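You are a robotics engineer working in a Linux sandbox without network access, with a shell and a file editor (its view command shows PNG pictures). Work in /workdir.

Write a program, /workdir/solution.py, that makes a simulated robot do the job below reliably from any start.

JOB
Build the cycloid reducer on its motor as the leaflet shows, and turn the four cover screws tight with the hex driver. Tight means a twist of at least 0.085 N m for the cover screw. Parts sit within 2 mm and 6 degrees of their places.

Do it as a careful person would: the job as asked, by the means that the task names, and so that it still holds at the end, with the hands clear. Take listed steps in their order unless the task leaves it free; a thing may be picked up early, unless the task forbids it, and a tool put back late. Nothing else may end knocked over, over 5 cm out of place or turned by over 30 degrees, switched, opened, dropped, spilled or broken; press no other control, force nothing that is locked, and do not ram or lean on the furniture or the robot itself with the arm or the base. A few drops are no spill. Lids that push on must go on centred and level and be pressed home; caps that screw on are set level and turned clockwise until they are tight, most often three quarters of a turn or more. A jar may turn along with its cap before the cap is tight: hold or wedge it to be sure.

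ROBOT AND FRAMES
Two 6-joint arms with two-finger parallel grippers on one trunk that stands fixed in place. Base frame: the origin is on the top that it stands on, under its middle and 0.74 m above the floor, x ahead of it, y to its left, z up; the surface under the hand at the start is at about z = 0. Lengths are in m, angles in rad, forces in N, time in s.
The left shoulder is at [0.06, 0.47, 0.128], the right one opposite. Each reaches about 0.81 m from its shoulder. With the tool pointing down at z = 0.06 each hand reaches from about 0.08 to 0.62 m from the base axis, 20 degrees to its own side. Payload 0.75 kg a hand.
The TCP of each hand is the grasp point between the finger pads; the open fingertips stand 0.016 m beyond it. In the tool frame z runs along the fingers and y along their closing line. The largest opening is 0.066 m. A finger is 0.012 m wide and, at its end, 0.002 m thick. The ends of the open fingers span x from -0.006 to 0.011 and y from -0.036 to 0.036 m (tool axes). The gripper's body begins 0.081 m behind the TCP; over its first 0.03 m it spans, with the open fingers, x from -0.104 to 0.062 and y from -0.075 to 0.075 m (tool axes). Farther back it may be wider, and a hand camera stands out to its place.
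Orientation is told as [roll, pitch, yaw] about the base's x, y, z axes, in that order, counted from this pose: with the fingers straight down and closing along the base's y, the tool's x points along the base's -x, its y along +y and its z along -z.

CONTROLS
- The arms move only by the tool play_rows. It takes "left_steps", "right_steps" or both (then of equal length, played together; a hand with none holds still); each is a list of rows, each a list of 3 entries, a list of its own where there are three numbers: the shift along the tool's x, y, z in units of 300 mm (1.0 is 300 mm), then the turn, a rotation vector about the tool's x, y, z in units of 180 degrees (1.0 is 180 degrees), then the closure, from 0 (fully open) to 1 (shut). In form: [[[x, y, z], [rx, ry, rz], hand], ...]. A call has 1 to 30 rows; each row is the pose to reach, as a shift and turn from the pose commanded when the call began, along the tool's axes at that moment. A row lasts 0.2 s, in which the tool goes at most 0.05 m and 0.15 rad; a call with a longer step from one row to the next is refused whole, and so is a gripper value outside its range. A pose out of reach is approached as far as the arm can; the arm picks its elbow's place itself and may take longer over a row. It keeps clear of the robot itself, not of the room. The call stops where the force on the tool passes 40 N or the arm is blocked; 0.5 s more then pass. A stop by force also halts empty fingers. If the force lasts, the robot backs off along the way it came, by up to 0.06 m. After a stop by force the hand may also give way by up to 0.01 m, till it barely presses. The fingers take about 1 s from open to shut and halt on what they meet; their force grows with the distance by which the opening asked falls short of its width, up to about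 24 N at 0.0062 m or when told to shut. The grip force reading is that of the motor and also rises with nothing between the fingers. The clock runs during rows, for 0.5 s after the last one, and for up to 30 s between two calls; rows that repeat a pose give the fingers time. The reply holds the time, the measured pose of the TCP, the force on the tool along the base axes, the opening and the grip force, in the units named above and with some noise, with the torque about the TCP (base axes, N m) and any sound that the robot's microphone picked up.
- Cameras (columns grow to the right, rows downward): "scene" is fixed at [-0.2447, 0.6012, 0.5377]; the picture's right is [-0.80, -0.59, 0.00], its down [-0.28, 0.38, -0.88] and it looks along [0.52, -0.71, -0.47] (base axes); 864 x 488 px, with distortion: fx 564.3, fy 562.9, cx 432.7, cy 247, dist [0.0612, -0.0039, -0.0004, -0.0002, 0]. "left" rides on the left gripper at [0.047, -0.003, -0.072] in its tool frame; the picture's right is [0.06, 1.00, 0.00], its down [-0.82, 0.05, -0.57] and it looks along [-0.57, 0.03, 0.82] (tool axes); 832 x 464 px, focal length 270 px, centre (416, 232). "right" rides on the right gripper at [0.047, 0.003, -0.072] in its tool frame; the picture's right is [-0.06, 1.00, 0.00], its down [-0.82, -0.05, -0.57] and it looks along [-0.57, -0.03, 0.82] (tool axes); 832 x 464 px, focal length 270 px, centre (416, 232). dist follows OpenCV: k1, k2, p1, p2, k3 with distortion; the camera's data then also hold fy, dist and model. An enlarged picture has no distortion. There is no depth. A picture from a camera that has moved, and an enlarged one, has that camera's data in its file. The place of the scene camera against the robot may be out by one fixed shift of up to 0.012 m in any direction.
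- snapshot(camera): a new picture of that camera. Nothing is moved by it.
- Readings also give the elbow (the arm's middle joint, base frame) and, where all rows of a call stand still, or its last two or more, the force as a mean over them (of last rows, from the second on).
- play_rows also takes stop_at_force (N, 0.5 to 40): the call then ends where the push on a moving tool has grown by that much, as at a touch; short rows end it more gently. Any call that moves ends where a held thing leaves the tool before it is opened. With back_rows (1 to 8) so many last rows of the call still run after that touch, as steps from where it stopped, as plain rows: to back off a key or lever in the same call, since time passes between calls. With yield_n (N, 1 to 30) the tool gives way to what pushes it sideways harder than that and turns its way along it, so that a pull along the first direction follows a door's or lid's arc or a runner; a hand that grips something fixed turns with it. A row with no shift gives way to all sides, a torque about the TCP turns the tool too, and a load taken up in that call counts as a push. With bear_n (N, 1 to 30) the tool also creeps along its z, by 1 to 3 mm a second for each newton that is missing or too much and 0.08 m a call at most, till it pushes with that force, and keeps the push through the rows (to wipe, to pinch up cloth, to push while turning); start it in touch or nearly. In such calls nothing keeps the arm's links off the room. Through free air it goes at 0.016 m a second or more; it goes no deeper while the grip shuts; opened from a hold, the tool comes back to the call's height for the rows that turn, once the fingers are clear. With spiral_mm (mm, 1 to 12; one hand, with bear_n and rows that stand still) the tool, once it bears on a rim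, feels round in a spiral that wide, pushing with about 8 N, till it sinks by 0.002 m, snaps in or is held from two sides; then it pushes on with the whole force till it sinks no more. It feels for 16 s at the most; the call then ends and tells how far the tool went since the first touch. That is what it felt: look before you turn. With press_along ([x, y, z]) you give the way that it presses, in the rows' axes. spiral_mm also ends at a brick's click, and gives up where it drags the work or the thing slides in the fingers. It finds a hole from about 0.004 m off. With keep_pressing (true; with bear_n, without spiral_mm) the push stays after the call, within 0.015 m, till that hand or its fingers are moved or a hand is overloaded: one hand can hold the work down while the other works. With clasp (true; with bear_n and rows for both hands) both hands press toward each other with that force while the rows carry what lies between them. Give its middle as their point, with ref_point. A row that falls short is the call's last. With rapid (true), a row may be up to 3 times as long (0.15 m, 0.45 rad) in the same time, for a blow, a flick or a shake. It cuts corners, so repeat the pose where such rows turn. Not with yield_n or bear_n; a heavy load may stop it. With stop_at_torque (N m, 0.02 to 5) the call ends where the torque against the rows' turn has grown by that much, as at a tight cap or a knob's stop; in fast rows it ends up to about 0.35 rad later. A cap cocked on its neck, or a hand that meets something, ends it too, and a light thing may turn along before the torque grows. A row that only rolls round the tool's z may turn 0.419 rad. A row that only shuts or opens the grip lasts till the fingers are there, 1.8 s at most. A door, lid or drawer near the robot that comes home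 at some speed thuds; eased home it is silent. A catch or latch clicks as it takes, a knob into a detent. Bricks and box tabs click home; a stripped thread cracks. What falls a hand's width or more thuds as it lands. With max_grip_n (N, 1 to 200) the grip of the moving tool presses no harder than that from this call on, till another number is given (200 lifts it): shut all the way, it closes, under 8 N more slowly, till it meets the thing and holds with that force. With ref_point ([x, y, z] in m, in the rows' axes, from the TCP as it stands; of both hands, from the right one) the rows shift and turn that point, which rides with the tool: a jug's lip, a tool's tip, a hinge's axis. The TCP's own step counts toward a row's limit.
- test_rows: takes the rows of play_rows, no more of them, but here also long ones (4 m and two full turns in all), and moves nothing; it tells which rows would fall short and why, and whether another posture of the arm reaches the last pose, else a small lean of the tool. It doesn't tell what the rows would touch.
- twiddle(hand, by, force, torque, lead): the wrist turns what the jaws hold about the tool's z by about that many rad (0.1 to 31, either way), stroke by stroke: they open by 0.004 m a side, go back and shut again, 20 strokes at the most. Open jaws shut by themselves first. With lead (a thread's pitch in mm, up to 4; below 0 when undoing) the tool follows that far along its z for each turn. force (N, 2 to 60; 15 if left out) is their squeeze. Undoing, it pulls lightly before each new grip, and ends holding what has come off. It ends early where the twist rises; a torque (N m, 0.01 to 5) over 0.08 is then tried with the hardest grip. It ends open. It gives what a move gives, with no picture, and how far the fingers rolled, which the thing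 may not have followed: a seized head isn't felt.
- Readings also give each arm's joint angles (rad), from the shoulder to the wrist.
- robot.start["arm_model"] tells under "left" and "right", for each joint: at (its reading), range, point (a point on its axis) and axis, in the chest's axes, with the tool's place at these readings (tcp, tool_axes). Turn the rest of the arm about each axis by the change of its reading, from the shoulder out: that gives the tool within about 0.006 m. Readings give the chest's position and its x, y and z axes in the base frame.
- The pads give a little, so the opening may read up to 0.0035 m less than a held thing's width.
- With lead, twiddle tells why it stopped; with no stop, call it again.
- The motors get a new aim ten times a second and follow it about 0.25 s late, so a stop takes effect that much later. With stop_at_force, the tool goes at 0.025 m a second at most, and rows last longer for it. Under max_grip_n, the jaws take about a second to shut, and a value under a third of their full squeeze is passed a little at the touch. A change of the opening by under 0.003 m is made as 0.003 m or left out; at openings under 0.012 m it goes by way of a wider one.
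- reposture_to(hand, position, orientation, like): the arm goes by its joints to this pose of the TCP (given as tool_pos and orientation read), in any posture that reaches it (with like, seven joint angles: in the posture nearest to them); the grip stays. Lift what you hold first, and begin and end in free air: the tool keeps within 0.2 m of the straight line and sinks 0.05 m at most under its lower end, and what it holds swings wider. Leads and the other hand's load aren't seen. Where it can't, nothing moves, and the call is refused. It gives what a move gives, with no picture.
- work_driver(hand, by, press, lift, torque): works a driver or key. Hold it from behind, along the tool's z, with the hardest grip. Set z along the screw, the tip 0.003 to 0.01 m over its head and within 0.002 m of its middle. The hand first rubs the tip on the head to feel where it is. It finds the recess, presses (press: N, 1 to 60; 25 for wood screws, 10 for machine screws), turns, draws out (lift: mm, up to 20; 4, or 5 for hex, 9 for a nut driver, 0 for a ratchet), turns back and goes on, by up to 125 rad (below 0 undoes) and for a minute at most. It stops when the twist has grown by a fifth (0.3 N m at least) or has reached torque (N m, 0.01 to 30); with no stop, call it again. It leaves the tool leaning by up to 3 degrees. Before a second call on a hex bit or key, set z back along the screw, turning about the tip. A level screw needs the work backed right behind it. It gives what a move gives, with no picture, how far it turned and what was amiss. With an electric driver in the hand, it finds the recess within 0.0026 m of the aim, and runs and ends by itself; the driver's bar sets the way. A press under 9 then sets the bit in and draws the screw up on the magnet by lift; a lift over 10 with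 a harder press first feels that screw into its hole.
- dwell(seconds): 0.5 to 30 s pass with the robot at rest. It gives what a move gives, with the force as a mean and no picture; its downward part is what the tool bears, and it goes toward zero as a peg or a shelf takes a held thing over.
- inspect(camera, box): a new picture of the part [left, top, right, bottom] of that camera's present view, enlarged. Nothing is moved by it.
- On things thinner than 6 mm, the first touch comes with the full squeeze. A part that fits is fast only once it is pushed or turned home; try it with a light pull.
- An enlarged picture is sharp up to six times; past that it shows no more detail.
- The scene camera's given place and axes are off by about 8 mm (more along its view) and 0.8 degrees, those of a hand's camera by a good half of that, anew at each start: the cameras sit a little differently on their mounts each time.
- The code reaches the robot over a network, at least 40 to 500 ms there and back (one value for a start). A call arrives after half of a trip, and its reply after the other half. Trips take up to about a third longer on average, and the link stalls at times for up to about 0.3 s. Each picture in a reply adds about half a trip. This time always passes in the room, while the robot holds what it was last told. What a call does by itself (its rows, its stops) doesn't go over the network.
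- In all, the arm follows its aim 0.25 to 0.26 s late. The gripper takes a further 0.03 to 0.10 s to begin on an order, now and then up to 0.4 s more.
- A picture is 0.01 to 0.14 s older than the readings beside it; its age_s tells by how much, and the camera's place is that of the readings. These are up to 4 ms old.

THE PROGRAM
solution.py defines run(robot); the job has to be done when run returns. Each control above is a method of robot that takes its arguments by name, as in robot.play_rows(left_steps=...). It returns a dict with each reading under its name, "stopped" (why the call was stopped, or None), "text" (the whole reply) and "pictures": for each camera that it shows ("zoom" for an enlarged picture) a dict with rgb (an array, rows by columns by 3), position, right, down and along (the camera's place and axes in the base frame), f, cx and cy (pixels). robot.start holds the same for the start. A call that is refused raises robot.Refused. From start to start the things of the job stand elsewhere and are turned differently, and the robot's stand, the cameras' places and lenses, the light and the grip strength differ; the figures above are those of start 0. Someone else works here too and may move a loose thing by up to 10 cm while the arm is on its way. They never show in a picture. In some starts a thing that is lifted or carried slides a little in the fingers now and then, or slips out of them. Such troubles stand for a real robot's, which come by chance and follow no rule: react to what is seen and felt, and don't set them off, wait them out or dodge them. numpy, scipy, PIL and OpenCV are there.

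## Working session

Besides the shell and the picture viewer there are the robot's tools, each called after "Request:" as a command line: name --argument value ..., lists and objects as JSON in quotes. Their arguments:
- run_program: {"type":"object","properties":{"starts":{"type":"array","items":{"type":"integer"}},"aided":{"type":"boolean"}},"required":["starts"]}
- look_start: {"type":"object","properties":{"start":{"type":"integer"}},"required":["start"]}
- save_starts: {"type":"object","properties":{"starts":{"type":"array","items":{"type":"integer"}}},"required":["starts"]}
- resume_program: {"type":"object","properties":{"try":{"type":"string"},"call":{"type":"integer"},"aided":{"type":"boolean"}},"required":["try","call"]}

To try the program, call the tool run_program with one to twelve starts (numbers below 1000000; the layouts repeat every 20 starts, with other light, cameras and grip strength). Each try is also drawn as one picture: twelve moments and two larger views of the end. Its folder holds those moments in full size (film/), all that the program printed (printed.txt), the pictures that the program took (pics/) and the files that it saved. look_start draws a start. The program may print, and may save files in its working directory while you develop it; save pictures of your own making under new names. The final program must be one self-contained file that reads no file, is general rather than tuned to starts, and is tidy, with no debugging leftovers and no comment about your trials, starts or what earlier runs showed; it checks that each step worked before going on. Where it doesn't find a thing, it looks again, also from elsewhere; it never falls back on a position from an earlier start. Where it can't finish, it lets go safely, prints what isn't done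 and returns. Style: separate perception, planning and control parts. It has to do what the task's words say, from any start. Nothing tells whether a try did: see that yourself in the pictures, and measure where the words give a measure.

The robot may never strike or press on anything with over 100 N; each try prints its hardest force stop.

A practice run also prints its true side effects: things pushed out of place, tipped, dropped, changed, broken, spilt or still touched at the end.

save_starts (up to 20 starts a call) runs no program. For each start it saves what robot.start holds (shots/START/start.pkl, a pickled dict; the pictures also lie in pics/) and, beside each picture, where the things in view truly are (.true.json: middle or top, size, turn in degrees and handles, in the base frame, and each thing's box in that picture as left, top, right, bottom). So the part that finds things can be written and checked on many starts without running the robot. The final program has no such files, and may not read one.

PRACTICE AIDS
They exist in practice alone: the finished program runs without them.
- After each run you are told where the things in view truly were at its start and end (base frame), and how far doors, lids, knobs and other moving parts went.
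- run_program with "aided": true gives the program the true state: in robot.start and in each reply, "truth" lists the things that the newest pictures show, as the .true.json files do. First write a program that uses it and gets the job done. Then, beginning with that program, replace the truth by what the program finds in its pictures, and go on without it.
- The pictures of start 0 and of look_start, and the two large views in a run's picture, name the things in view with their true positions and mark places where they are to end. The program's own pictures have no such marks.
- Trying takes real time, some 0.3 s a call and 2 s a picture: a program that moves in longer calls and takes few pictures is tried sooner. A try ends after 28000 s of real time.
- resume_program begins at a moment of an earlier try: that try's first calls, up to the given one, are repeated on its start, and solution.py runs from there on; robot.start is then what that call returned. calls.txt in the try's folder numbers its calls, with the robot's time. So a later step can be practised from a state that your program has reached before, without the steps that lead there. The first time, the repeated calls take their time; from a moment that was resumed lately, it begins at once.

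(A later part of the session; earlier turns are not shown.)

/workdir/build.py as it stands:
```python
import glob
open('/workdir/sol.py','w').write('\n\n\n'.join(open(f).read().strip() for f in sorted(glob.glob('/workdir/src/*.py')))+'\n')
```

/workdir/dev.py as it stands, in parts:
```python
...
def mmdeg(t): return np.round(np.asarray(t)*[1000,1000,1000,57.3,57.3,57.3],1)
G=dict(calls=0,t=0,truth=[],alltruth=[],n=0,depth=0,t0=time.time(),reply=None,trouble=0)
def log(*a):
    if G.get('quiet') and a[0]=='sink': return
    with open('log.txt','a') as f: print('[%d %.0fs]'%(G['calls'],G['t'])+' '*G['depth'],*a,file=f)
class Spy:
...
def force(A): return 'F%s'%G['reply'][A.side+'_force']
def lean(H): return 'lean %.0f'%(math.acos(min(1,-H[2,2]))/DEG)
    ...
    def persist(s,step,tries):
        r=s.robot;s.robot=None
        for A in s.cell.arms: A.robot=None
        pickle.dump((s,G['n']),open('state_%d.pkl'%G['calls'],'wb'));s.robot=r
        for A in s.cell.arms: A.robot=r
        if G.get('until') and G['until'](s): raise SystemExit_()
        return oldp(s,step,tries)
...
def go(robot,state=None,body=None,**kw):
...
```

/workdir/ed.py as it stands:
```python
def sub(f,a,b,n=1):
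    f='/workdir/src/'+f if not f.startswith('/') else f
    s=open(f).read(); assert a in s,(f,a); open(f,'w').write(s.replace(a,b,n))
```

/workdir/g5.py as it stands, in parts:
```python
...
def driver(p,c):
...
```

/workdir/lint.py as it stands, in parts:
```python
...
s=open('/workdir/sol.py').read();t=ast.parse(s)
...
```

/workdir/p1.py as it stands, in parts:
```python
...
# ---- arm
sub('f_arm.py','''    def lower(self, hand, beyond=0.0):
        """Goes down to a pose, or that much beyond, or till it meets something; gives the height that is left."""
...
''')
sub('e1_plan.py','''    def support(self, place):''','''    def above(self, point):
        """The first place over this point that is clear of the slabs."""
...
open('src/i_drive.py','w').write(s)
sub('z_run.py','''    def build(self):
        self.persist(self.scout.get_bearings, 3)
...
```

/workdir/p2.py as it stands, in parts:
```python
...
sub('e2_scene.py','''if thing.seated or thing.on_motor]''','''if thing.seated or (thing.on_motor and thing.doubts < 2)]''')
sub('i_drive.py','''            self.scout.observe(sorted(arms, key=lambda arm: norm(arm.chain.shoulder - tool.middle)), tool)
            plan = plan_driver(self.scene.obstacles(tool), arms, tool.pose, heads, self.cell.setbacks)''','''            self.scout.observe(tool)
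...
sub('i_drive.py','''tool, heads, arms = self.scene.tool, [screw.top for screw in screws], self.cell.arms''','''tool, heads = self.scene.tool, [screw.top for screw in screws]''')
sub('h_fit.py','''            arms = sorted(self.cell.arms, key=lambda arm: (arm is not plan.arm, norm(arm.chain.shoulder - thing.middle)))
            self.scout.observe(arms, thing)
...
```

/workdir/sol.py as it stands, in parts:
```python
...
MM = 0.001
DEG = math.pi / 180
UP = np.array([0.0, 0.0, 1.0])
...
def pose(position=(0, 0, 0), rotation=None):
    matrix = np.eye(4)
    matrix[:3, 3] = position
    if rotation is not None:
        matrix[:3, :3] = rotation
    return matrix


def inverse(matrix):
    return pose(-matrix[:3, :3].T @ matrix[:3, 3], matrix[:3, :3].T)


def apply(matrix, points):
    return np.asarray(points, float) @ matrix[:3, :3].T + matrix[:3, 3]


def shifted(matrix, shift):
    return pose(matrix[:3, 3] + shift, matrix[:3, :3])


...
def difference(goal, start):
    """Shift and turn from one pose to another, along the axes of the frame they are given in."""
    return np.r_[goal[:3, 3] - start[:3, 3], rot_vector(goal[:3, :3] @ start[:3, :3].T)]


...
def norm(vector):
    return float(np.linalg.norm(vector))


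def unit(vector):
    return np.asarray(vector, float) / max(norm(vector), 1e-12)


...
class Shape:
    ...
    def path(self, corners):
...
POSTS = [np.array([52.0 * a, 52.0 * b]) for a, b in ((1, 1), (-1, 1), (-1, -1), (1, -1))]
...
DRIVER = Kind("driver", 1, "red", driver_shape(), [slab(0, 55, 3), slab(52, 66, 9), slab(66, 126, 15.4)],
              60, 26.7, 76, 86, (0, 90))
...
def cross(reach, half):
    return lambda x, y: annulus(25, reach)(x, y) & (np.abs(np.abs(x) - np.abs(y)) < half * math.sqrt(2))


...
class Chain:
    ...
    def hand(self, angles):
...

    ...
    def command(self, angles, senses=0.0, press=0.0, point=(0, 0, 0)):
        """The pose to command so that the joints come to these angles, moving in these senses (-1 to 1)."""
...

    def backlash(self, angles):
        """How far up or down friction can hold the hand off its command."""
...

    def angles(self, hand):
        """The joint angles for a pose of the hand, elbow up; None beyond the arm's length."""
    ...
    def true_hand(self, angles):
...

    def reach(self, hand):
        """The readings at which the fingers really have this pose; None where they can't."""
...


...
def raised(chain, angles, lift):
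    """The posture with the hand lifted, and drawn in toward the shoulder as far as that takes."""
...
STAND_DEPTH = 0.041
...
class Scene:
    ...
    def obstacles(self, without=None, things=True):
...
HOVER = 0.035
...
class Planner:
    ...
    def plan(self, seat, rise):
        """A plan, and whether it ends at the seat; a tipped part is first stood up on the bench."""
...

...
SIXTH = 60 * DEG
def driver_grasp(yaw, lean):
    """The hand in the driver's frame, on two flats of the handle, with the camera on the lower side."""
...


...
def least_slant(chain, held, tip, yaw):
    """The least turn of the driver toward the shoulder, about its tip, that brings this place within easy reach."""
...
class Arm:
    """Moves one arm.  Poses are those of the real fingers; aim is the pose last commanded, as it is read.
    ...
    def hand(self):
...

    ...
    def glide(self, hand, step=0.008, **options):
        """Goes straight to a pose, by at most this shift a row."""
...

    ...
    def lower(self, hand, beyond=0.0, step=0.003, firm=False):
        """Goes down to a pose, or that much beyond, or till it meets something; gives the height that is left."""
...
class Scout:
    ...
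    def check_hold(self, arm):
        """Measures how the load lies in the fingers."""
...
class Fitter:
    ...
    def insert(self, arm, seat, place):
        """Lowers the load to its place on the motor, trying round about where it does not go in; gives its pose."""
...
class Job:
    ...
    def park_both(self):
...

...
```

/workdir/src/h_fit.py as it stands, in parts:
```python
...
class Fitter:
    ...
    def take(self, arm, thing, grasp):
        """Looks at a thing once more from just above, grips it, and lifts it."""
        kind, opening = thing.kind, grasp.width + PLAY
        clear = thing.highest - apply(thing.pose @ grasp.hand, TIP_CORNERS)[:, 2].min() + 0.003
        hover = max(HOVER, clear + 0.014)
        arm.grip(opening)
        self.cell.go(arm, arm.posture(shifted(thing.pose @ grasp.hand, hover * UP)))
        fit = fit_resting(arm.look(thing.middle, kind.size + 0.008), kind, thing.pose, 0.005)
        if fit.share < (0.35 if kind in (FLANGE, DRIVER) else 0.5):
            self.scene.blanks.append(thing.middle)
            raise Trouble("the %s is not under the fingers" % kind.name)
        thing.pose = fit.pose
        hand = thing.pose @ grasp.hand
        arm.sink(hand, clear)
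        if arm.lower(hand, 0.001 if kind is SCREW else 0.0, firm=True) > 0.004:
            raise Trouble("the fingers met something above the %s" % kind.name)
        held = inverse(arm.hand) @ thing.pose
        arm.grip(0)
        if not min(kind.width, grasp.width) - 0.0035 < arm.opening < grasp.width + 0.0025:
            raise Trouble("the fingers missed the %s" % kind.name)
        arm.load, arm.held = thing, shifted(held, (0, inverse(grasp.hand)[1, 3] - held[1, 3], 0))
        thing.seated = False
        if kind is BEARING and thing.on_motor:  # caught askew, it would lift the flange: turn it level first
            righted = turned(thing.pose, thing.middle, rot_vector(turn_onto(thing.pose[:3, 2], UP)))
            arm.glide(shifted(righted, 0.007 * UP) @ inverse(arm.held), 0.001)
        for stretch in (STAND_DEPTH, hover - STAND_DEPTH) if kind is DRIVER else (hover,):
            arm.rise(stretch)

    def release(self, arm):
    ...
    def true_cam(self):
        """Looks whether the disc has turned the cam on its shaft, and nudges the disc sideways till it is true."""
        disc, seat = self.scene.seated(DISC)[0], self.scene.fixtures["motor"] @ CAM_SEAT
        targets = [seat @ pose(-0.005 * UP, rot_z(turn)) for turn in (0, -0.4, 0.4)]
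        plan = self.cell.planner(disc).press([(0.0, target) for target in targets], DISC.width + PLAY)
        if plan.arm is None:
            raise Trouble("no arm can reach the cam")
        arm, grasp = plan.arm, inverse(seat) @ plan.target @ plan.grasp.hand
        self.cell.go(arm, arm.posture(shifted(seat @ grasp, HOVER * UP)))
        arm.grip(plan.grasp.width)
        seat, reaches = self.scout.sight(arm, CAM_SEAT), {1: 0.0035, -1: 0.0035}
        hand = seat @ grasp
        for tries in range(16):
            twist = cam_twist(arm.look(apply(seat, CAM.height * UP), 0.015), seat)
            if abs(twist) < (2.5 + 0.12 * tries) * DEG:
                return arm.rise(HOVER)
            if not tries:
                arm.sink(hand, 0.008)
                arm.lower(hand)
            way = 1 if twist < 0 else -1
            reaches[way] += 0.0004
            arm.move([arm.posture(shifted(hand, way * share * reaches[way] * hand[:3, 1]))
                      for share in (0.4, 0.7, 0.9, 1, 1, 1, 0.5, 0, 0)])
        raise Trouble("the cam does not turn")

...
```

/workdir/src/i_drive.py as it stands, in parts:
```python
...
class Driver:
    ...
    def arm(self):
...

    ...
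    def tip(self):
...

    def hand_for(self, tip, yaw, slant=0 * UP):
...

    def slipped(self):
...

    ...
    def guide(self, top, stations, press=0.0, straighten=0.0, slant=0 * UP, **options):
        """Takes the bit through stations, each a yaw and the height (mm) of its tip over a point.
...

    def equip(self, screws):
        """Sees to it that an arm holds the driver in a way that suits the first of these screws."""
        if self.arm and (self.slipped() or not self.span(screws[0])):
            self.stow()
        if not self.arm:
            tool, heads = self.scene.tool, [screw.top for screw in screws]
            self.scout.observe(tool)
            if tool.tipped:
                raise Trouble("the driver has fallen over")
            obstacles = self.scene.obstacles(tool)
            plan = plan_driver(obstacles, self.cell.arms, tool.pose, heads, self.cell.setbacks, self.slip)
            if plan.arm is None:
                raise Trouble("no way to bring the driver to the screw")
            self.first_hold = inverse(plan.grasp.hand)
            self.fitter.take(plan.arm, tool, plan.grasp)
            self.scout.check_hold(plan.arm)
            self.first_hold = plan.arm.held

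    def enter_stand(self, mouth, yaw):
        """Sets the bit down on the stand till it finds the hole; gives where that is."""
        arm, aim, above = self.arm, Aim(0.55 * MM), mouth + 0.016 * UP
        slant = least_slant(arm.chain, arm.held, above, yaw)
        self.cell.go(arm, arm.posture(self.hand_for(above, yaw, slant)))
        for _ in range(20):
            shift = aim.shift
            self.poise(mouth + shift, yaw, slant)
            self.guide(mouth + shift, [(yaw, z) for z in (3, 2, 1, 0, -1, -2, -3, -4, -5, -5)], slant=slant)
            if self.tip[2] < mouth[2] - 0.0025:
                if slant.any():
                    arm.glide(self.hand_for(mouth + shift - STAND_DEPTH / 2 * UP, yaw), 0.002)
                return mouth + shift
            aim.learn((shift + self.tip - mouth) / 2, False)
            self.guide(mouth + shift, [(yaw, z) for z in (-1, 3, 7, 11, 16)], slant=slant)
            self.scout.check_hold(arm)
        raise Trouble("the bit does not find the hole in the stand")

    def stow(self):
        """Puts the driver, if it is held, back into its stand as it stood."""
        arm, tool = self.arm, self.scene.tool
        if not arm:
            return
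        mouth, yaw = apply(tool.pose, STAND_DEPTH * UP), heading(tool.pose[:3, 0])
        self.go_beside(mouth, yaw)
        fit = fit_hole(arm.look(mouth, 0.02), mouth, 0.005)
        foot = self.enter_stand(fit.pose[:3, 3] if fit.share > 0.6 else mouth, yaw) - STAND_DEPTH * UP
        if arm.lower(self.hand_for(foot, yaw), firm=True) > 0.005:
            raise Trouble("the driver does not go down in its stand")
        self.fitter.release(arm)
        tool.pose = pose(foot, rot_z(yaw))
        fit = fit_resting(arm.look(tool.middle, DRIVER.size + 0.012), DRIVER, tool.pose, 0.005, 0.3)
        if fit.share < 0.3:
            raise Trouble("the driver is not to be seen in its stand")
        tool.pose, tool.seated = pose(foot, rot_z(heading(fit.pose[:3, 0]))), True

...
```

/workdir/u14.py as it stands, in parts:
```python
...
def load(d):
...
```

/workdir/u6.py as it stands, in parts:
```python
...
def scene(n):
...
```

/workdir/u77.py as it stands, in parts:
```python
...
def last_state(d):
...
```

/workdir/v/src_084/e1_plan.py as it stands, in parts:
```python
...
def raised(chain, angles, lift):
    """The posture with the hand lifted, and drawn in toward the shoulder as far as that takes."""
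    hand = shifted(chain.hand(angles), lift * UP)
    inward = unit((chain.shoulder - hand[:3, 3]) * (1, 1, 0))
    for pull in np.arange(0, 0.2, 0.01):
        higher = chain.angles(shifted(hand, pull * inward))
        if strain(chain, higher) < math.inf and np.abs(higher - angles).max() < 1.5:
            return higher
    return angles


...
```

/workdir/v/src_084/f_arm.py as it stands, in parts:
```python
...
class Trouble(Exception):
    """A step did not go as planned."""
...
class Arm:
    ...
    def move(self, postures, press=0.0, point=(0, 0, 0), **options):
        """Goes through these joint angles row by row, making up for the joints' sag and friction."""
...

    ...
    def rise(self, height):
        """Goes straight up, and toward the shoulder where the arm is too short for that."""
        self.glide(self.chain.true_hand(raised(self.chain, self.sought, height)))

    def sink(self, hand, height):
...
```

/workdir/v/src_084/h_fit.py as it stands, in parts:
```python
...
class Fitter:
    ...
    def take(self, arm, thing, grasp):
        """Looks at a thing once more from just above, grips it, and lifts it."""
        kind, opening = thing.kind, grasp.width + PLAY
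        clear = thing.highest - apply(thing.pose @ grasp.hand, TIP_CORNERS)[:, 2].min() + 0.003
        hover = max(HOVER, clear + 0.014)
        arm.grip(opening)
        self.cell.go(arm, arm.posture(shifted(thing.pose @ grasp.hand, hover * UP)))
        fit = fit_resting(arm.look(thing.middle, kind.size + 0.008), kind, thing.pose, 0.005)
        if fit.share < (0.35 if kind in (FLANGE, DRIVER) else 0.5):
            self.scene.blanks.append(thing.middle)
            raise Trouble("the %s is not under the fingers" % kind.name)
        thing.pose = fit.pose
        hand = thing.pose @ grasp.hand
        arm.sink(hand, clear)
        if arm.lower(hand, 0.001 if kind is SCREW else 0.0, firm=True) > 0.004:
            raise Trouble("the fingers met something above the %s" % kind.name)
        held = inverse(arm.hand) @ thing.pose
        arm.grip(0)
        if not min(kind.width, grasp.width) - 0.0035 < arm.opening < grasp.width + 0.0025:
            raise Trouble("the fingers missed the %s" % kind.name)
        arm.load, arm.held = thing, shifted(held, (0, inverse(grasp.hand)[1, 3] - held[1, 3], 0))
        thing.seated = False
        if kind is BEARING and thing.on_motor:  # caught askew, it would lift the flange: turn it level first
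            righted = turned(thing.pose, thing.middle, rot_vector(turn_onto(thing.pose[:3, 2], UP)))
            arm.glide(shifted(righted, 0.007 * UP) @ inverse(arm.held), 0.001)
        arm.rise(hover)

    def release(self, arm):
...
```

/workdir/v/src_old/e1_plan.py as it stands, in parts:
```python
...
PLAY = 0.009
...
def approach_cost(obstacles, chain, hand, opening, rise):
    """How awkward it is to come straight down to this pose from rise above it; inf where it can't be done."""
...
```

View /tmp/m.png

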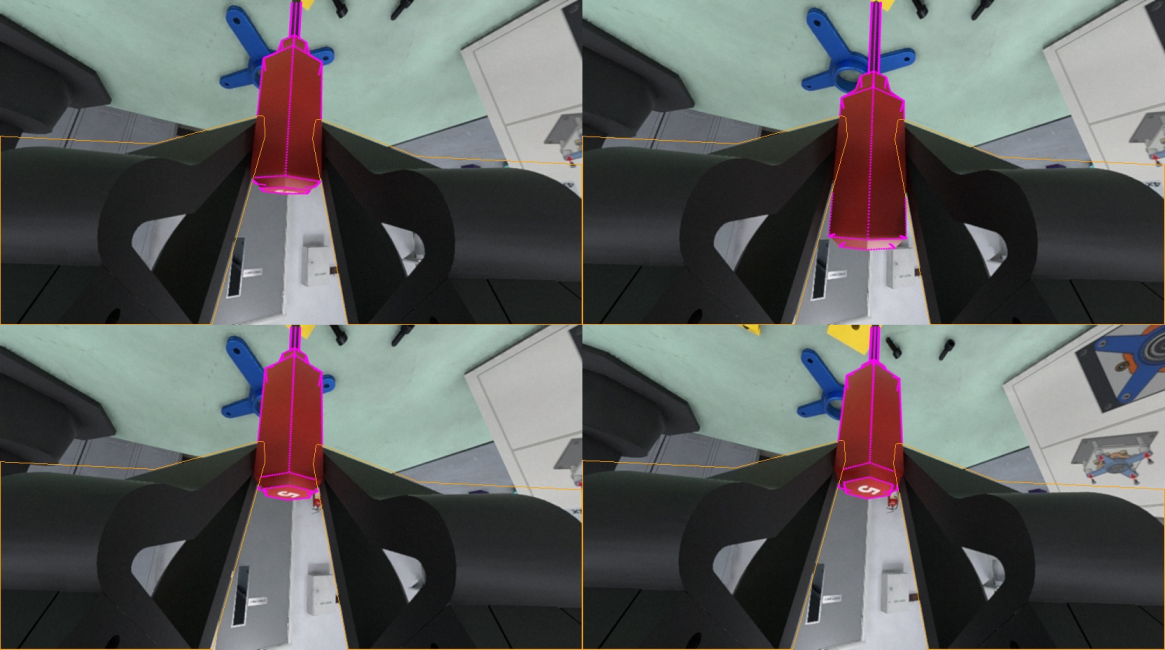

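```bash
cd /workdir && PYTHONPATH=. python3 - <<'E'
from ed import sub
sub('i_drive.py','''                if slant.any():
                    arm.glide(self.hand_for(mouth + shift - STAND_DEPTH / 2 * UP, yaw), 0.002)
''','')
sub('i_drive.py','''        if arm.lower(self.hand_for(foot, yaw), firm=True) > 0.005:
''','''        halfway = foot + STAND_DEPTH / 2 * UP
        slant = least_slant(arm.chain, arm.held, halfway, yaw)
        arm.glide(self.hand_for(halfway, yaw, slant), 0.002)
        if arm.lower(self.hand_for(foot, yaw, slant), firm=True) > 0.005:
''')
E
python3 build.py && python3 lint.py
cat > solution.py <<'E'
import sys; sys.path.insert(0,'/workdir')
import dev, sol
from dev import *
class S:
    def __init__(s,t): s.top=t
def body(job):
    M=job.scene.fixtures['motor'];D=job.driver
    heads=sorted([apply(M,np.r_[p*MM,0.045]) for p in POSTS],key=lambda h:-h[0]-h[1])
    old=Arm.rise
    def rise(A,h):
        if not(A.load and A.load.kind is DRIVER and h==STAND_DEPTH): return old(A,h)
        H=A.chain.true_hand(A.sought);log('gripped',mmdeg(difference(A.hand,H)),force(A),G['reply'][A.side+'_gripper_force'])
        for k in range(1,7):
            old(A,h/5);log('rise',mmdeg(difference(A.hand,shifted(H,k*h/5*UP))),force(A),G['reply'][A.side+'_torque'])
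            job.scout.check_hold(A)
    Arm.rise=rise
    for n in range(5):
        D.equip([S(h) for h in heads]);log('lean',lean(inverse(D.arm.held)))
        job.persist(D.stow,3)
    job.park_both()
def run(robot): dev.go(robot,'/workdir/runs/083_start216/state_108.pkl',body,max_real=1500,aims=0)
E
```

```text
blank lines 20 # Geometry.  A pose is a 4 x 4 matrix; lengths are
```

Request:
resume_program --try "083_start216" --call 108 --aided true

```text
start 216: the program ran to its end; ended at 318 s after 79 calls; force stops 2, the hardest at 40 N; side effects: cy driver is still touched; picture: runs/087_start216/film.png
truly, at the start (base frame, m): ring roller middle [0.298, 0.286, 0.008], turned -166.0 degrees; ring roller middle [0.267, 0.397, 0.008], turned 29.0 degrees; ring roller middle [0.246, 0.438, 0.008], turned 48.0 degrees; ring roller middle [0.462, 0.224, 0.008], turned 119.0 degrees; ring roller middle [0.206, 0.466, 0.008], turned 140.0 degrees; ring roller middle [0.386, 0.189, 0.008], turned 130.0 degrees; ring roller middle [0.169, 0.081, 0.008], turned 41.0 degrees; eccentric cam middle [0.312, 0.225, 0.009], turned 43.0 degrees; cycloid disc middle [0.407, 0.298, 0.009], turned 110.0 degrees; output flange middle [0.425, -0.075, 0.025], turned -156.0 degrees; output bearing middle [0.151, -0.202, 0.006], turned 29.0 degrees; reducer cover middle [0.372, -0.286, 0.01], turned 97.0 degrees; cover screw middle [0.388, -0.177, 0.004], turned -137.0 degrees; cover screw middle [0.49, 0.176, 0.004], turned 63.0 degrees; cover screw middle [0.246, 0.107, 0.004], turned -162.0 degrees; cover screw middle [0.44, -0.15, 0.004], turned -11.0 degrees
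truly, at the end (base frame, m): ring roller middle [0.298, 0.286, 0.008], turned -166.0 degrees; ring roller middle [0.267, 0.397, 0.008], turned 29.0 degrees; ring roller middle [0.246, 0.438, 0.008], turned 48.0 degrees; ring roller middle [0.462, 0.224, 0.008], turned 119.0 degrees; ring roller middle [0.386, 0.189, 0.008], turned 130.0 degrees; ring roller middle [0.169, 0.081, 0.008], turned 41.0 degrees; eccentric cam middle [0.312, 0.225, 0.009], turned 43.0 degrees; cycloid disc middle [0.407, 0.298, 0.009], turned 110.0 degrees; output flange middle [0.425, -0.075, 0.025], turned -156.0 degrees; output bearing middle [0.151, -0.202, 0.006], turned 29.0 degrees; reducer cover middle [0.372, -0.286, 0.01], turned 97.0 degrees; cover screw middle [0.388, -0.177, 0.004], turned -137.0 degrees; cover screw middle [0.49, 0.176, 0.004], turned 63.0 degrees; cover screw middle [0.246, 0.107, 0.004], turned -162.0 degrees; cover screw middle [0.44, -0.15, 0.004], turned -11.0 degrees; stubby hex driver middle [0.333, -0.15, 0.095], turned -88.0 degrees
Trying again, since the driver does not go down in its stand
Trying again, since the driver does not go down in its stand
Trying again, since stopped in row 3 (left hand): the force on the tool passed its limit at 40 N (the readings are from after the stop); the commanded pose is now the measured one
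Traceback (most recent call last):
  File "/workdir/dev.py", line 158, in go
    if body: body(job)
             ~~~~^^^^^
  File "solution.py", line 19, in body
    job.persist(D.stow,3)
    ~~~~~~~~~~~^^^^^^^^^^
  File "/workdir/dev.py", line 142, in persist
    return oldp(s,step,tries)
  File "/workdir/sol.py", line 2609, in persist
    raise Trouble("too many tries")
sol.Trouble: too many tries

calls 187 sim 318 real 82 troubles 3
```

```bash
cd /workdir && grep -v "sink\|_hole\|fallen\|seen-rest" runs/087_start216/log.txt | sed 's/^\[[0-9]* [0-9]*s\] *//' | cut -c1-120
```

```text
take left driver at [ 313. -159.   68.] lean 39 cost 0.0
033_resting_driver 0.62/279 [ 1.8  0.2 -1.2  0.1  0.  -0.8]  0.0s
lower -> [-0.  -0.   2.3 -0.2 -0.2 -0.1] F[-3.4, 10.5, -1.3]
gripped [ 0.2 -0.2  2.8 -0.2 -0.1 -0.2] F[-4.1, 8.8, -0.7] 32.9
rise [ 0.4 -0.4  2.8 -0.  -0.2 -0.1] F[0.2, -1.3, -5.9] [-0.21, -0.12, -0.04]
034_held_driver 0.43/573 [-0.7  1.  -0.8 -0.9 -1.4 -0.2]  0.2s
rise [ 0.2 -0.9  1.9 -0.  -0.1 -0.2] F[0.0, -1.9, -5.5] [-0.15, -0.19, -0.01]
035_held_driver 0.52/576 [-0.   0.1  0.  -0.6 -0.1  0.5]  0.2s
rise [-0.2 -0.8 -1.4  0.3  0.  -0.3] F[1.8, -4.8, -5.9] [-0.25, -0.18, -0.02]
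036_held_driver 0.55/576 [ 0.1 -0.2 -0.   0.3  0.1 -0.6]  0.2s
rise [-0.1 -0.4 -3.9  0.3  0.3 -0.4] F[1.1, -3.7, -6.2] [-0.24, -0.19, -0.06]
037_held_driver 0.59/582 [ 0.  -0.1 -0.1 -0.2 -0.1 -0.1]  0.1s
rise [-0.1 -0.2 -7.4  0.3  0.3 -0.3] F[1.9, -3.0, -4.9] [-0.33, -0.07, -0.06]
038_held_driver 0.64/582 [-0.1  0.1 -0.  -0.   0.   0.2]  0.1s
rise [-0.3 -0.1 -6.4  0.5  0.1 -0.7] F[-3.5, 7.3, -4.6] [-0.19, -0.17, 0.0]
039_held_driver 0.68/582 [-0.  -0.  -0.  -0.1 -0.  -0.1]  0.1s
take -> w 25.9
040_held_driver 0.71/578 [-0.   0.  -0.   0.1  0.  -0.2]  0.1s
lean lean 37
stow 
041_held_driver 0.73/585 [ 0.3 -0.2 -0.  -0.1  0.1  0.9]  0.1s
enter_stand -> shift [0. 0. 0.] tip [ 0.3 -0.5 -3.9] hy 29
lower -> [-0.1  0.4  6.4 -0.6 -0.4  0.3] F[-0.2, 0.6, 2.9]
TROUBLE Trouble('the driver does not go down in its stand')
stow 
043_held_driver 0.72/625 [ 1.8 -3.7 -0.6 -8.4 -3.7 -0.3]  0.2s
enter_stand -> shift [0. 0. 0.] tip [ 0.5 -0.8 -6. ] hy 29
lower -> [-0.1  0.5 27.3 -0.8 -0.3 -0. ] F[7.2, -18.2, 5.2]
TROUBLE Trouble('the driver does not go down in its stand')
stow 
renew_aim known True [-1.2  5.3 23.8 -0.5 -0.8 -0.3]
045_held_driver 0.52/653 [  9.8 -17.9 -12.   -6.4  -2.7   4.8]  0.2s
renew_aim known True [ 8.9 10.  22.3 -0.3 -0.9  0.7]
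TEXT play_rows stopped in row 3 (left hand): the force on the tool passed its limit at 40 N (the readings are from after
TROUBLE Stopped('stopped in row 3 (left hand): the force on the tool passed its limit at 40 N (the readings are from aft
TEXT play_rows stopped in row 3 (left hand): the force on the tool passed its limit at 40 N (the readings are from after
Traceback (most recent call last):
  File "/workdir/dev.py", line 158, in go
    if body: body(job)
             ~~~~^^^^^
  File "solution.py", line 19, in body
    job.persist(D.stow,3)
    ~~~~~~~~~~~^^^^^^^^^^
  File "/workdir/dev.py", line 142, in persist
    return oldp(s,step,tries)
  File "/workdir/sol.py", line 2609, in persist
    raise Trouble("too many tries")
sol.Trouble: too many tries
```

```bash
cd /workdir && PYTHONPATH=. python3 - <<'E'
from ed import sub
sub('h_fit.py','''        for stretch in (STAND_DEPTH, hover - STAND_DEPTH) if kind is DRIVER else (hover,):
            arm.rise(stretch)
''','''        arm.rise(hover)
''')
sub('f_arm.py','''        """Goes straight up, and toward the shoulder where the arm is too short for that."""
        self.glide(self.chain.true_hand(raised(self.chain, self.sought, height)))
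''','''        """Goes straight up, and toward the shoulder from where the arm is too short for that."""
        postures, count = [self.sought], math.ceil(height / 0.008)
        for _ in range(count):
            postures.append(raised(self.chain, postures[-1], height / count))
        self.move(postures[1:])
''')
sub('i_drive.py','''        if arm.lower(self.hand_for(foot, yaw, slant), firm=True) > 0.005:''','''        if arm.lower(self.hand_for(foot, yaw, slant), 0.003, firm=True) > 0.014:''')
sub('i_drive.py','''            self.scout.check_hold(plan.arm)
            self.first_hold = plan.arm.held
''','''            self.clear_stand()
            if not self.slipped():
                self.first_hold = plan.arm.held
''')
sub('i_drive.py','''    def equip(self, screws):''','''    def clear_stand(self):
        """Sees how the driver lies in the fingers, and lifts it till its tip is well out of the stand."""
        for _ in range(3):
            self.scout.check_hold(self.arm)
            short = self.scene.tool.pose[2, 3] + STAND_DEPTH + 0.01 - self.tip[2]
            if short < 0:
                return
            self.arm.rise(short + 0.008)
        raise Trouble("the driver does not come out of its stand")

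    def equip(self, screws):''')
sub('z_run.py','''            arm.rise(HOVER)
''','''            arm.rise(HOVER + STAND_DEPTH * (arm is self.driver.arm))
''')
E
python3 build.py && python3 lint.py
cat > solution.py <<'E'
import sys; sys.path.insert(0,'/workdir')
import dev, sol
from dev import *
class S:
    def __init__(s,t): s.top=t
def body(job):
    M=job.scene.fixtures['motor'];D=job.driver
    heads=sorted([apply(M,np.r_[p*MM,0.045]) for p in POSTS],key=lambda h:-h[0]-h[1])
    oldr=Arm.rise
    def rise(A,h):
        H=A.chain.true_hand(A.sought);oldr(A,h);log('rise %.0f'%(h*1000),mmdeg(difference(A.chain.true_hand(A.sought),H))[:3],mmdeg(difference(A.hand,H)),force(A))
    Arm.rise=rise
    old=sol.least_slant
    for forced in (0,0,8,0,0,5,0,0):
        def ls(chain,held,tip,yaw):
            r=old(chain,held,tip,yaw);log('slant wanted %.0f forced %d'%(norm(r)/DEG,forced))
            return r if norm(r)>forced*DEG or tip[2]<0.04 else forced*DEG*unit(np.cross(UP,chain.shoulder-tip))
        sol.least_slant=ls
        job.persist(lambda:D.equip([S(h) for h in heads]),3);log('lean',lean(inverse(D.arm.held)))
        job.persist(D.stow,3)
    job.park_both()
def run(robot): dev.go(robot,'/workdir/runs/083_start216/state_108.pkl',body,max_real=1500,aims=0)
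E
```

```text
blank lines 20 # Geometry.  A pose is a 4 x 4 matrix; lengths are
```

Request:
resume_program --try "083_start216" --call 108 --aided true

```text
start 216: the program ran to its end; ended at 1142 s after 653 calls; force stops 0; side effects: none; picture: runs/088_start216/film.png
truly, at the start (base frame, m): ring roller middle [0.298, 0.286, 0.008], turned -166.0 degrees; ring roller middle [0.267, 0.397, 0.008], turned 29.0 degrees; ring roller middle [0.246, 0.438, 0.008], turned 48.0 degrees; ring roller middle [0.462, 0.224, 0.008], turned 119.0 degrees; ring roller middle [0.206, 0.466, 0.008], turned 140.0 degrees; ring roller middle [0.386, 0.189, 0.008], turned 130.0 degrees; ring roller middle [0.169, 0.081, 0.008], turned 41.0 degrees; eccentric cam middle [0.312, 0.225, 0.009], turned 43.0 degrees; cycloid disc middle [0.407, 0.298, 0.009], turned 110.0 degrees; output flange middle [0.425, -0.075, 0.025], turned -156.0 degrees; output bearing middle [0.151, -0.202, 0.006], turned 29.0 degrees; reducer cover middle [0.372, -0.286, 0.01], turned 97.0 degrees; cover screw middle [0.388, -0.177, 0.004], turned -137.0 degrees; cover screw middle [0.49, 0.176, 0.004], turned 63.0 degrees; cover screw middle [0.246, 0.107, 0.004], turned -162.0 degrees; cover screw middle [0.44, -0.15, 0.004], turned -11.0 degrees
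truly, at the end (base frame, m): ring roller middle [0.298, 0.286, 0.008], turned -166.0 degrees; ring roller middle [0.267, 0.397, 0.008], turned 29.0 degrees; ring roller middle [0.246, 0.438, 0.008], turned 48.0 degrees; ring roller middle [0.462, 0.224, 0.008], turned 119.0 degrees; ring roller middle [0.206, 0.466, 0.008], turned 140.0 degrees; ring roller middle [0.386, 0.189, 0.008], turned 130.0 degrees; ring roller middle [0.169, 0.081, 0.008], turned 41.0 degrees; eccentric cam middle [0.312, 0.225, 0.009], turned 43.0 degrees; cycloid disc middle [0.407, 0.298, 0.009], turned 110.0 degrees; output flange middle [0.425, -0.075, 0.025], turned -156.0 degrees; output bearing middle [0.151, -0.202, 0.006], turned 29.0 degrees; reducer cover middle [0.372, -0.286, 0.01], turned 97.0 degrees; cover screw middle [0.388, -0.177, 0.004], turned -137.0 degrees; cover screw middle [0.49, 0.176, 0.004], turned 63.0 degrees; cover screw middle [0.246, 0.107, 0.004], turned -162.0 degrees; cover screw middle [0.44, -0.15, 0.004], turned -11.0 degrees
Trying again, since the fingers met something above the driver
calls 761 sim 1142 real 704 troubles 1
```

```bash
cd /workdir && grep -v "sink\|_hole\|fallen\|seen-rest\|take\|stow\|resting" runs/088_start216/log.txt | sed 's/^\[[0-9]* [0-9]*s\] *//' | cut -c1-110
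```

```text
lower -> [ 0.3  0.2  2.7 -0.2 -0.1 -0.1] F[-2.7, 9.5, -1.9]
rise 71 [-2.  -0.7 71.4] [-1.8 -0.1 70.6 -0.   0.1 -0.9] F[-6.3, 16.1, -3.8]
034_held_driver 0.70/571 [-0.5  0.8 -0.9 -0.9 -1.  -0.1]  0.1s
lean lean 38
035_held_driver 0.71/578 [ 0.1 -0.1  0.  -0.5 -0.2  0.3]  0.1s
slant wanted 0 forced 0
037_held_driver 0.67/573 [-0.2  0.1 -0.   0.4  0.1 -1. ]  0.2s
enter_stand -> shift [0.2 0.2 0. ] tip [ 0.1 -1.1 -5.4] hy 29
slant wanted 0 forced 0
lower -> [-0.1  0.5 -0.1 -0.4 -0.3 -0.1] F[2.4, -4.2, 2.7]
rise 65 [-1.8 -0.7 65.1] [-2.3  0.2 68.5 -0.4 -0.1 -0.8] F[-7.3, 17.0, -3.2]
lower -> [-0.7  0.7  2.  -0.  -0.1 -0.2] F[2.1, -3.2, 0.8]
rise 71 [-2.  -0.8 71.4] [-2.4  0.8 68.6  0.2 -0.1 -1. ] F[-6.2, 14.8, -4.8]
041_held_driver 0.70/601 [-0.5  1.  -0.3 -0.8 -1.2 -0.3]  0.1s
lean lean 38
042_held_driver 0.69/615 [-0.1  0.2  0.2 -1.1 -0.7 -0.2]  0.1s
slant wanted 0 forced 0
044_held_driver 0.68/614 [-0.2  0.  -0.  -0.  -0.2 -0.9]  0.1s
045_held_driver 0.67/615 [ 0.1  0.  -0.  -0.   0.2  0.7]  0.1s
046_held_driver 0.65/613 [ 0.1 -0.1  0.1  0.1  0.1  0.2]  0.2s
047_held_driver 0.64/609 [-0.1  0.1  0.   0.1  0.1  0. ]  0.1s
enter_stand -> shift [-0.4  0.4  0. ] tip [ 1.4 -1.1 -2.6] hy 30
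slant wanted 0 forced 0
lower -> [ 0.8 -0.4  1.2 -0.5 -0.3  0.4] F[0.5, -1.8, 2.3]
rise 66 [-5.5  8.7 65.5] [-5.1  8.8 67.3  0.  -0.1 -0.5] F[8.7, -19.5, 2.3]
lower -> [ 1.1  0.4  3.8 -0.2 -0.3  0.2] F[-0.1, 0.4, 2.0]
rise 71 [-2.  -0.8 71.4] [-1.   0.6 64.   0.4 -0.  -0.9] F[-4.2, 11.8, -4.1]
051_held_driver 0.71/575 [-0.6  0.3  0.2 -1.4 -0.6  0.3]  0.1s
lean lean 38
052_held_driver 0.76/584 [ 0.  -0.1  0.1 -0.4 -0.2  0. ]  0.1s
slant wanted 0 forced 8
054_held_driver 0.71/579 [-0.  -0.  -0.1  0.1 -0.2 -0.5]  0.1s
enter_stand -> shift [-0.2  0.2  0. ] tip [-0.  -0.1 -4. ] hy 30
slant wanted 0 forced 8
lower -> [ 0.6 -0.4  2.5 -0.3 -0.   0.2] F[-1.5, 3.1, 3.1]
rise 64 [-5.4  8.7 64. ] [-5.2  8.8 65.   0.4 -0.  -0.8] F[8.3, -21.0, 2.9]
lower -> [ 0.5  0.9 -1.3  0.3 -0.1 -0. ] F[1.1, -3.4, 0.8]
rise 71 [-2.  -0.7 71.4] [-0.2 -1.1 72.4 -0.1 -0.2 -0.9] F[-6.7, 17.8, -3.6]
058_held_driver 0.68/597 [-0.8  0.7 -1.7 -0.6 -0.1  0.8]  0.1s
lean lean 38
059_held_driver 0.70/600 [-0.1  0.1 -0.  -0.1 -0.   0. ]  0.1s
slant wanted 0 forced 0
061_held_driver 0.69/574 [-0.1  0.3  0.   0.9  0.3 -0.5]  0.1s
062_held_driver 0.66/560 [-0.1  0.2  0.   0.6  0.2 -0.1]  0.1s
enter_stand -> shift [-0.2  0.2  0. ] tip [ 0.2  0.3 -3.9] hy 29
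slant wanted 0 forced 0
lower -> [-0.2  0.3  1.7 -0.4 -0.1  0.1] F[0.5, -0.7, 3.2]
rise 68 [-1.9 -0.7 67.8] [-3.4 -1.1 71.5 -0.3  0.1 -1.3] F[-6.8, 15.3, -4.4]
lower -> [-0.3  0.6  0.8 -0.  -0.1 -0.1] F[-1.2, 0.4, -0.4]
rise 71 [-2.  -0.7 71.4] [-2.1 -0.6 72.3 -0.1  0.  -1.1] F[-6.2, 17.1, -4.3]
066_held_driver 0.67/604 [-0.7  1.  -1.6 -1.7 -1.5 -0.5]  0.1s
lean lean 37
067_held_driver 0.69/606 [ 0.2 -0.2 -0.1  0.   0.1  0.4]  0.1s
slant wanted 0 forced 0
069_held_driver 0.65/605 [-0.1  0.2  0.  -0.1  0.   0.2]  0.2s
070_held_driver 0.64/603 [-0.   0.  -0.   0.2  0.1 -0.2]  0.2s
071_held_driver 0.65/600 [-0.   0.1  0.   0.1  0.1  0.1]  0.1s
072_held_driver 0.65/602 [-0.   0.   0.  -0.2 -0.1 -0. ]  0.2s
073_held_driver 0.66/602 [ 0.1 -0.2 -0.   0.2  0.1 -0.2]  0.1s
074_held_driver 0.65/605 [-0.   0.   0.  -0.3 -0.1  0.1]  0.2s
075_held_driver 0.64/595 [ 0.1 -0.1 -0.1  0.7  0.5  0.3]  0.2s
076_held_driver 0.66/592 [-0.6  0.4  0.1 -0.3 -0.6 -2.3]  0.1s
077_held_driver 0.67/603 [ 0.1  0.1  0.1 -0.6 -0.1  1.1]  0.2s
078_held_driver 0.65/555 [ 0.4 -0.3 -0.3  3.   1.9  1.1]  0.2s
enter_stand -> shift [-1.2  0.4  0. ] tip [-0.5  0.2 -5. ] hy 28
slant wanted 0 forced 0
lower -> [ 1.2  0.4 -0.3 -0.1 -0.  -0.2] F[-0.4, -1.2, 4.3]
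rise 65 [-1.9 -0.7 65.3] [-0.8 -0.3 61.  -0.1 -0.1 -0.9] F[-4.5, 11.6, -3.7]
lower -> [ 0.5  1.  -2.6  0.1 -0.1  0.1] F[-0.3, -2.4, -0.3]
rise 71 [-2.1 -0.7 71.4] [-0.9  1.2 65.   0.5  0.2 -0.7] F[-5.0, 14.4, -4.4]
082_held_driver 0.69/630 [-0.4  0.  -0.8 -0.9 -0.3  1.5]  0.1s
lean lean 38
083_held_driver 0.71/632 [-0.1  0.1  0.  -0.  -0.  -0.3]  0.1s
slant wanted 0 forced 5
085_held_driver 0.70/631 [ 0.1 -0.  -0.   0.2  0.   0.1]  0.1s
086_held_driver 0.69/597 [-0.1  0.4 -0.   1.7  0.5 -0.5]  0.1s
087_held_driver 0.71/573 [-0.1  0.4  0.   1.2  0.5 -0. ]  0.1s
088_held_driver 0.67/583 [ 0.1 -0.2  0.  -0.7 -0.3 -0.3]  0.1s
089_held_driver 0.70/588 [-0.  0.  0. -0. -0. -0.]  0.1s
enter_stand -> shift [-0.6  0.6  0. ] tip [-0.3 -0.4 -2.6] hy 27
slant wanted 0 forced 5
lower -> [ 0.3 -0.4 -0.9 -0.3 -0.2 -0.1] F[-2.7, 7.6, 3.5]
rise 71 [-2.1 -0.7 70.7] [-2.3 -0.7 66.   0.2  0.2 -1. ] F[-4.2, 10.9, -3.5]
lower -> [-0.5  0.2  1.2  0.   0.2 -0. ] F[-2.5, 5.6, -2.4]
rise 71 [-2.1 -0.7 71.4] [-2.  -0.4 71.4 -0.2 -0.  -0.9] F[-5.8, 16.8, -4.6]
093_held_driver 0.69/605 [-0.6  1.4 -0.8 -1.9 -1.4  0.1]  0.2s
lean lean 37
094_held_driver 0.72/610 [ 0.2 -0.2  0.  -0.   0.1 -0.1]  0.1s
slant wanted 0 forced 0
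096_held_driver 0.66/609 [-0.1  0.1 -0.   0.   0.  -0. ]  0.1s
enter_stand -> shift [0. 0. 0.] tip [ 0.9 -1.4 -3.1] hy 26
slant wanted 0 forced 0
lower -> [ 0.9 -0.1  1.6 -0.2 -0.2  0.1] F[1.0, -1.2, 5.1]
rise 68 [-5.6  8.7 67.8] [-5.6 10.2 65.   0.5 -0.2 -0.7] F[3.5, -10.5, -1.9]
lower -> [ 0.1  0.1  5.  -0.3 -0.2 -0. ] F[1.0, -1.0, 1.9]
TROUBLE Trouble('the fingers met something above the driver')
rise 35 [-1.  -0.3 35. ] [-0.7 -0.  37.1  0.  -0.1 -0.3] F[2.2, -5.4, -4.9]
lower -> [-0.4  0.4  1.9 -0.3 -0.  -0.1] F[1.7, -7.2, 0.7]
rise 72 [-2.1 -0.6 71.6] [-0.6 -0.6 72.6 -0.2 -0.3 -1.1] F[-7.4, 17.4, -4.3]
102_held_driver 0.67/585 [-0.2  0.7 -0.3 -1.  -0.4  0.2]  0.1s
lean lean 38
103_held_driver 0.72/607 [-0.3  0.3  0.2 -1.3 -0.8 -0.4]  0.1s
slant wanted 0 forced 0
105_held_driver 0.65/602 [-0.1  0.2 -0.   0.2  0.1  0.1]  0.2s
106_held_driver 0.63/600 [ 0.1 -0.1  0.1  0.   0.1  0.2]  0.2s
107_held_driver 0.61/601 [-0.1  0.2  0.1 -0.1 -0.  -0. ]  0.1s
108_held_driver 0.62/597 [-0.1  0.1 -0.   0.2  0.  -0.3]  0.2s
109_held_driver 0.65/557 [ 0.2 -0.3 -0.3  2.6  1.4  0.2]  0.2s
110_held_driver 0.66/557 [-0.   0.   0.  -0.  -0.  -0.1]  0.1s
111_held_driver 0.68/542 [-0.2  0.4  0.1  1.6  0.8 -0.2]  0.1s
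112_held_driver 0.67/538 [-0.1  0.1  0.   0.4  0.2  0. ]  0.1s
enter_stand -> shift [0.4 0.8 0. ] tip [-0.1  0.2 -3.1] hy 27
slant wanted 0 forced 0
lower -> [ 0.1  0.  -0.7 -0.2 -0.3 -0.1] F[-0.5, 1.2, 4.8]
rise 66 [-2.  -0.7 66.6] [-2.4 -1.3 67.8 -0.3  0.2 -0.8] F[1.4, -4.4, -5.0]
```

```bash
cd /workdir && grep -h "enter_stand" runs/075_start162/log.txt runs/077_start185/log.txt runs/077_start17*/log.txt | grep -- "->" | cut -c1-100 | head -20; PYTHONPATH=. python3 - <<'E'
from ed import sub
sub('e1_plan.py','''    hand = shifted(chain.hand(angles), lift * UP)''','''    hand = shifted(chain.true_hand(angles), lift * UP)''')
sub('e1_plan.py','''        higher = chain.angles(shifted(hand, pull * inward))''','''        higher = chain.reach(shifted(hand, pull * inward))''')
sub('h_fit.py','''firm=True) > 0.004:
            raise Trouble("the fingers met''','''firm=True) > (0.0065 if kind is DRIVER else 0.004):
            raise Trouble("the fingers met''')
sub('i_drive.py','''            self.guide(mouth + shift, [(yaw, z) for z in (3, 2, 1, 0, -1, -2, -3, -4, -5, -5)], slant=slant)
''','''            stations = [(yaw, z) for z in (3, 2, 1, 0, -1, -2, -3, -4, -4, -4, -4)]
            self.guide(mouth + shift, stations, np.r_[[0] * 8, 2, 4, 4], slant=slant)
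''')
E
python3 build.py && python3 lint.py
python3 - <<'E'
from dev import *
import u77
for d,a,l in (('083_start216',0,39),('083_start216',1,24),('083_start209',1,35),('083_start200',1,15)):
    job=u77.last_state(d);sc=job.scene;ch=job.cell.arms[a].chain;obs=sc.obstacles(sc.tool)
    hands=[driver_grasp(k*SIXTH,l*DEG) for k in range(6)]
    h=min(hands,key=lambda h:approach_cost(obs,ch,sc.tool.pose@h,DRIVER.width+PLAY,0.07))
    q=ch.reach(shifted(sc.tool.pose@h,0.04*UP));p=inverse(h)[:3,3]
    print(d,a,'backlash %.1f'%(ch.backlash(q)*1000),'4N ->',(apply(ch.command(q,0,4,p),p)-apply(ch.command(q,0,0,p),p))*1000)
E
```

```text
[1275 2394s]   enter_stand -> shift [0. 0. 0.] tip [ 0.1 -0.2 -5.4] hy 30
[1360 2547s]   enter_stand -> shift [0. 0. 0.] tip [ 1.   0.  -4.9] hy 30
[1488 2778s]   enter_stand -> shift [ 0.2 -0.4  0. ] tip [-0.2 -0.4 -5.4] hy 30
[1922 3565s]   enter_stand -> shift [ 0.  -0.6  0. ] tip [ 0.1 -0.7 -4.2] hy 30
[2147 4037s]  enter_stand -> shift [0. 0. 0.] tip [ 0.1 -0.3 -5.5] hy 31
[1169 1894s]   enter_stand -> shift [0. 0. 0.] tip [-0.3  0.  -4.8] hy -149
[1249 2004s]   enter_stand -> shift [0.2 0.2 0. ] tip [-0.4  0.2 -5.1] hy -149
[1405 2248s]   enter_stand -> shift [0. 0. 0.] tip [ 0.2  0.4 -5.7] hy -150
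[1592 2544s]   enter_stand -> shift [0. 0. 0.] tip [-0.2 -0.4 -6. ] hy -149
[1722 2738s]   enter_stand -> shift [0. 0. 0.] tip [-0.2  0.  -5.8] hy -149
[1941 3068s]   enter_stand -> shift [-0.2 -0.2  0. ] tip [-0.5  0.3 -6. ] hy -149
[2162 3476s]   enter_stand -> shift [0. 0. 0.] tip [-0.3 -0.1 -6. ] hy -150
[2280 3642s]  enter_stand -> shift [0. 0. 0.] tip [-0.2 -0.  -5.4] hy 150
[1463 2666s]  enter_stand -> shift [0. 0. 0.] tip [-0.2  0.2 -5.2] hy 150
[1323 2712s]   enter_stand -> shift [0. 0. 0.] tip [ 0.2 -0.1 -4.5] hy 30
[1662 3372s]  enter_stand -> shift [ 0.  -0.4  0. ] tip [ 0.  -0.2 -4.9] hy 30
[1223 1863s]   enter_stand -> shift [-0.4  0.2  0. ] tip [ 0.4 -0.6 -4.4] hy 30
[1821 2842s]  enter_stand -> shift [ 0.  -0.2  0. ] tip [ 0.6 -0.5 -6. ] hy 30
[1305 2219s]   enter_stand -> shift [0. 0. 0.] tip [-0.1 -0.1 -4.3] hy 150
[1808 3176s]   enter_stand -> shift [0. 0. 0.] tip [ 0.7 -0.8 -4.6] hy 150
blank lines 20 # Geometry.  A pose is a 4 x 4 matrix; lengths are
083_start216 0 backlash 15.2 4N -> [ -1.8   3.1 -12.6]
083_start216 1 backlash 7.4 4N -> [-2.5 -2.8 -6. ]
083_start209 1 backlash 5.9 4N -> [-2.6 -0.5 -4. ]
083_start200 1 backlash 4.6 4N -> [-2.4 -2.  -3.6]
```

```bash
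cd /workdir && PYTHONPATH=. python3 - <<'E'
from ed import sub
sub('i_drive.py','''            stations = [(yaw, z) for z in (3, 2, 1, 0, -1, -2, -3, -4, -4, -4, -4)]
            self.guide(mouth + shift, stations, np.r_[[0] * 8, 2, 4, 4], slant=slant)
''','''            stations = [(yaw, z) for z in (3, 2, 1, 0, -1, -2, -3, -3.5, -3.5, -3.5, -3.5)]
            self.guide(mouth + shift, stations, np.r_[[0] * 8, 1, 2, 2], slant=slant)
''')
E
python3 build.py && python3 lint.py; sed -i 's/for forced in (0,0,8,0,0,5,0,0)/for forced in (0,0,6,0,0)/' solution.py
```

```text
blank lines 20 # Geometry.  A pose is a 4 x 4 matrix; lengths are
```

Request:
resume_program --try "083_start216" --call 108 --aided true

```text
start 216: the program ran to its end; ended at 838 s after 427 calls; force stops 0; side effects: none; picture: runs/089_start216/film.png
truly, at the start (base frame, m): ring roller middle [0.298, 0.286, 0.008], turned -166.0 degrees; ring roller middle [0.267, 0.397, 0.008], turned 29.0 degrees; ring roller middle [0.246, 0.438, 0.008], turned 48.0 degrees; ring roller middle [0.462, 0.224, 0.008], turned 119.0 degrees; ring roller middle [0.206, 0.466, 0.008], turned 140.0 degrees; ring roller middle [0.386, 0.189, 0.008], turned 130.0 degrees; ring roller middle [0.169, 0.081, 0.008], turned 41.0 degrees; eccentric cam middle [0.312, 0.225, 0.009], turned 43.0 degrees; cycloid disc middle [0.407, 0.298, 0.009], turned 110.0 degrees; output flange middle [0.425, -0.075, 0.025], turned -156.0 degrees; output bearing middle [0.151, -0.202, 0.006], turned 29.0 degrees; reducer cover middle [0.372, -0.286, 0.01], turned 97.0 degrees; cover screw middle [0.388, -0.177, 0.004], turned -137.0 degrees; cover screw middle [0.49, 0.176, 0.004], turned 63.0 degrees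; cover screw middle [0.246, 0.107, 0.004], turned -162.0 degrees; cover screw middle [0.44, -0.15, 0.004], turned -11.0 degrees
truly, at the end (base frame, m): ring roller middle [0.298, 0.286, 0.008], turned -166.0 degrees; ring roller middle [0.267, 0.397, 0.008], turned 29.0 degrees; ring roller middle [0.246, 0.438, 0.008], turned 48.0 degrees; ring roller middle [0.462, 0.224, 0.008], turned 119.0 degrees; ring roller middle [0.206, 0.466, 0.008], turned 140.0 degrees; ring roller middle [0.386, 0.189, 0.008], turned 130.0 degrees; ring roller middle [0.169, 0.081, 0.008], turned 41.0 degrees; eccentric cam middle [0.312, 0.225, 0.009], turned 43.0 degrees; cycloid disc middle [0.407, 0.298, 0.009], turned 110.0 degrees; output flange middle [0.425, -0.075, 0.025], turned -156.0 degrees; output bearing middle [0.151, -0.202, 0.006], turned 29.0 degrees; reducer cover middle [0.372, -0.286, 0.01], turned 97.0 degrees; cover screw middle [0.388, -0.177, 0.004], turned -137.0 degrees; cover screw middle [0.49, 0.176, 0.004], turned 63.0 degrees; cover screw middle [0.246, 0.107, 0.004], turned -162.0 degrees; cover screw middle [0.44, -0.15, 0.004], turned -11.0 degrees
Trying again, since the fingers met something above the driver
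Trying again, since the fingers met something above the driver
calls 535 sim 838 real 455 troubles 2
```

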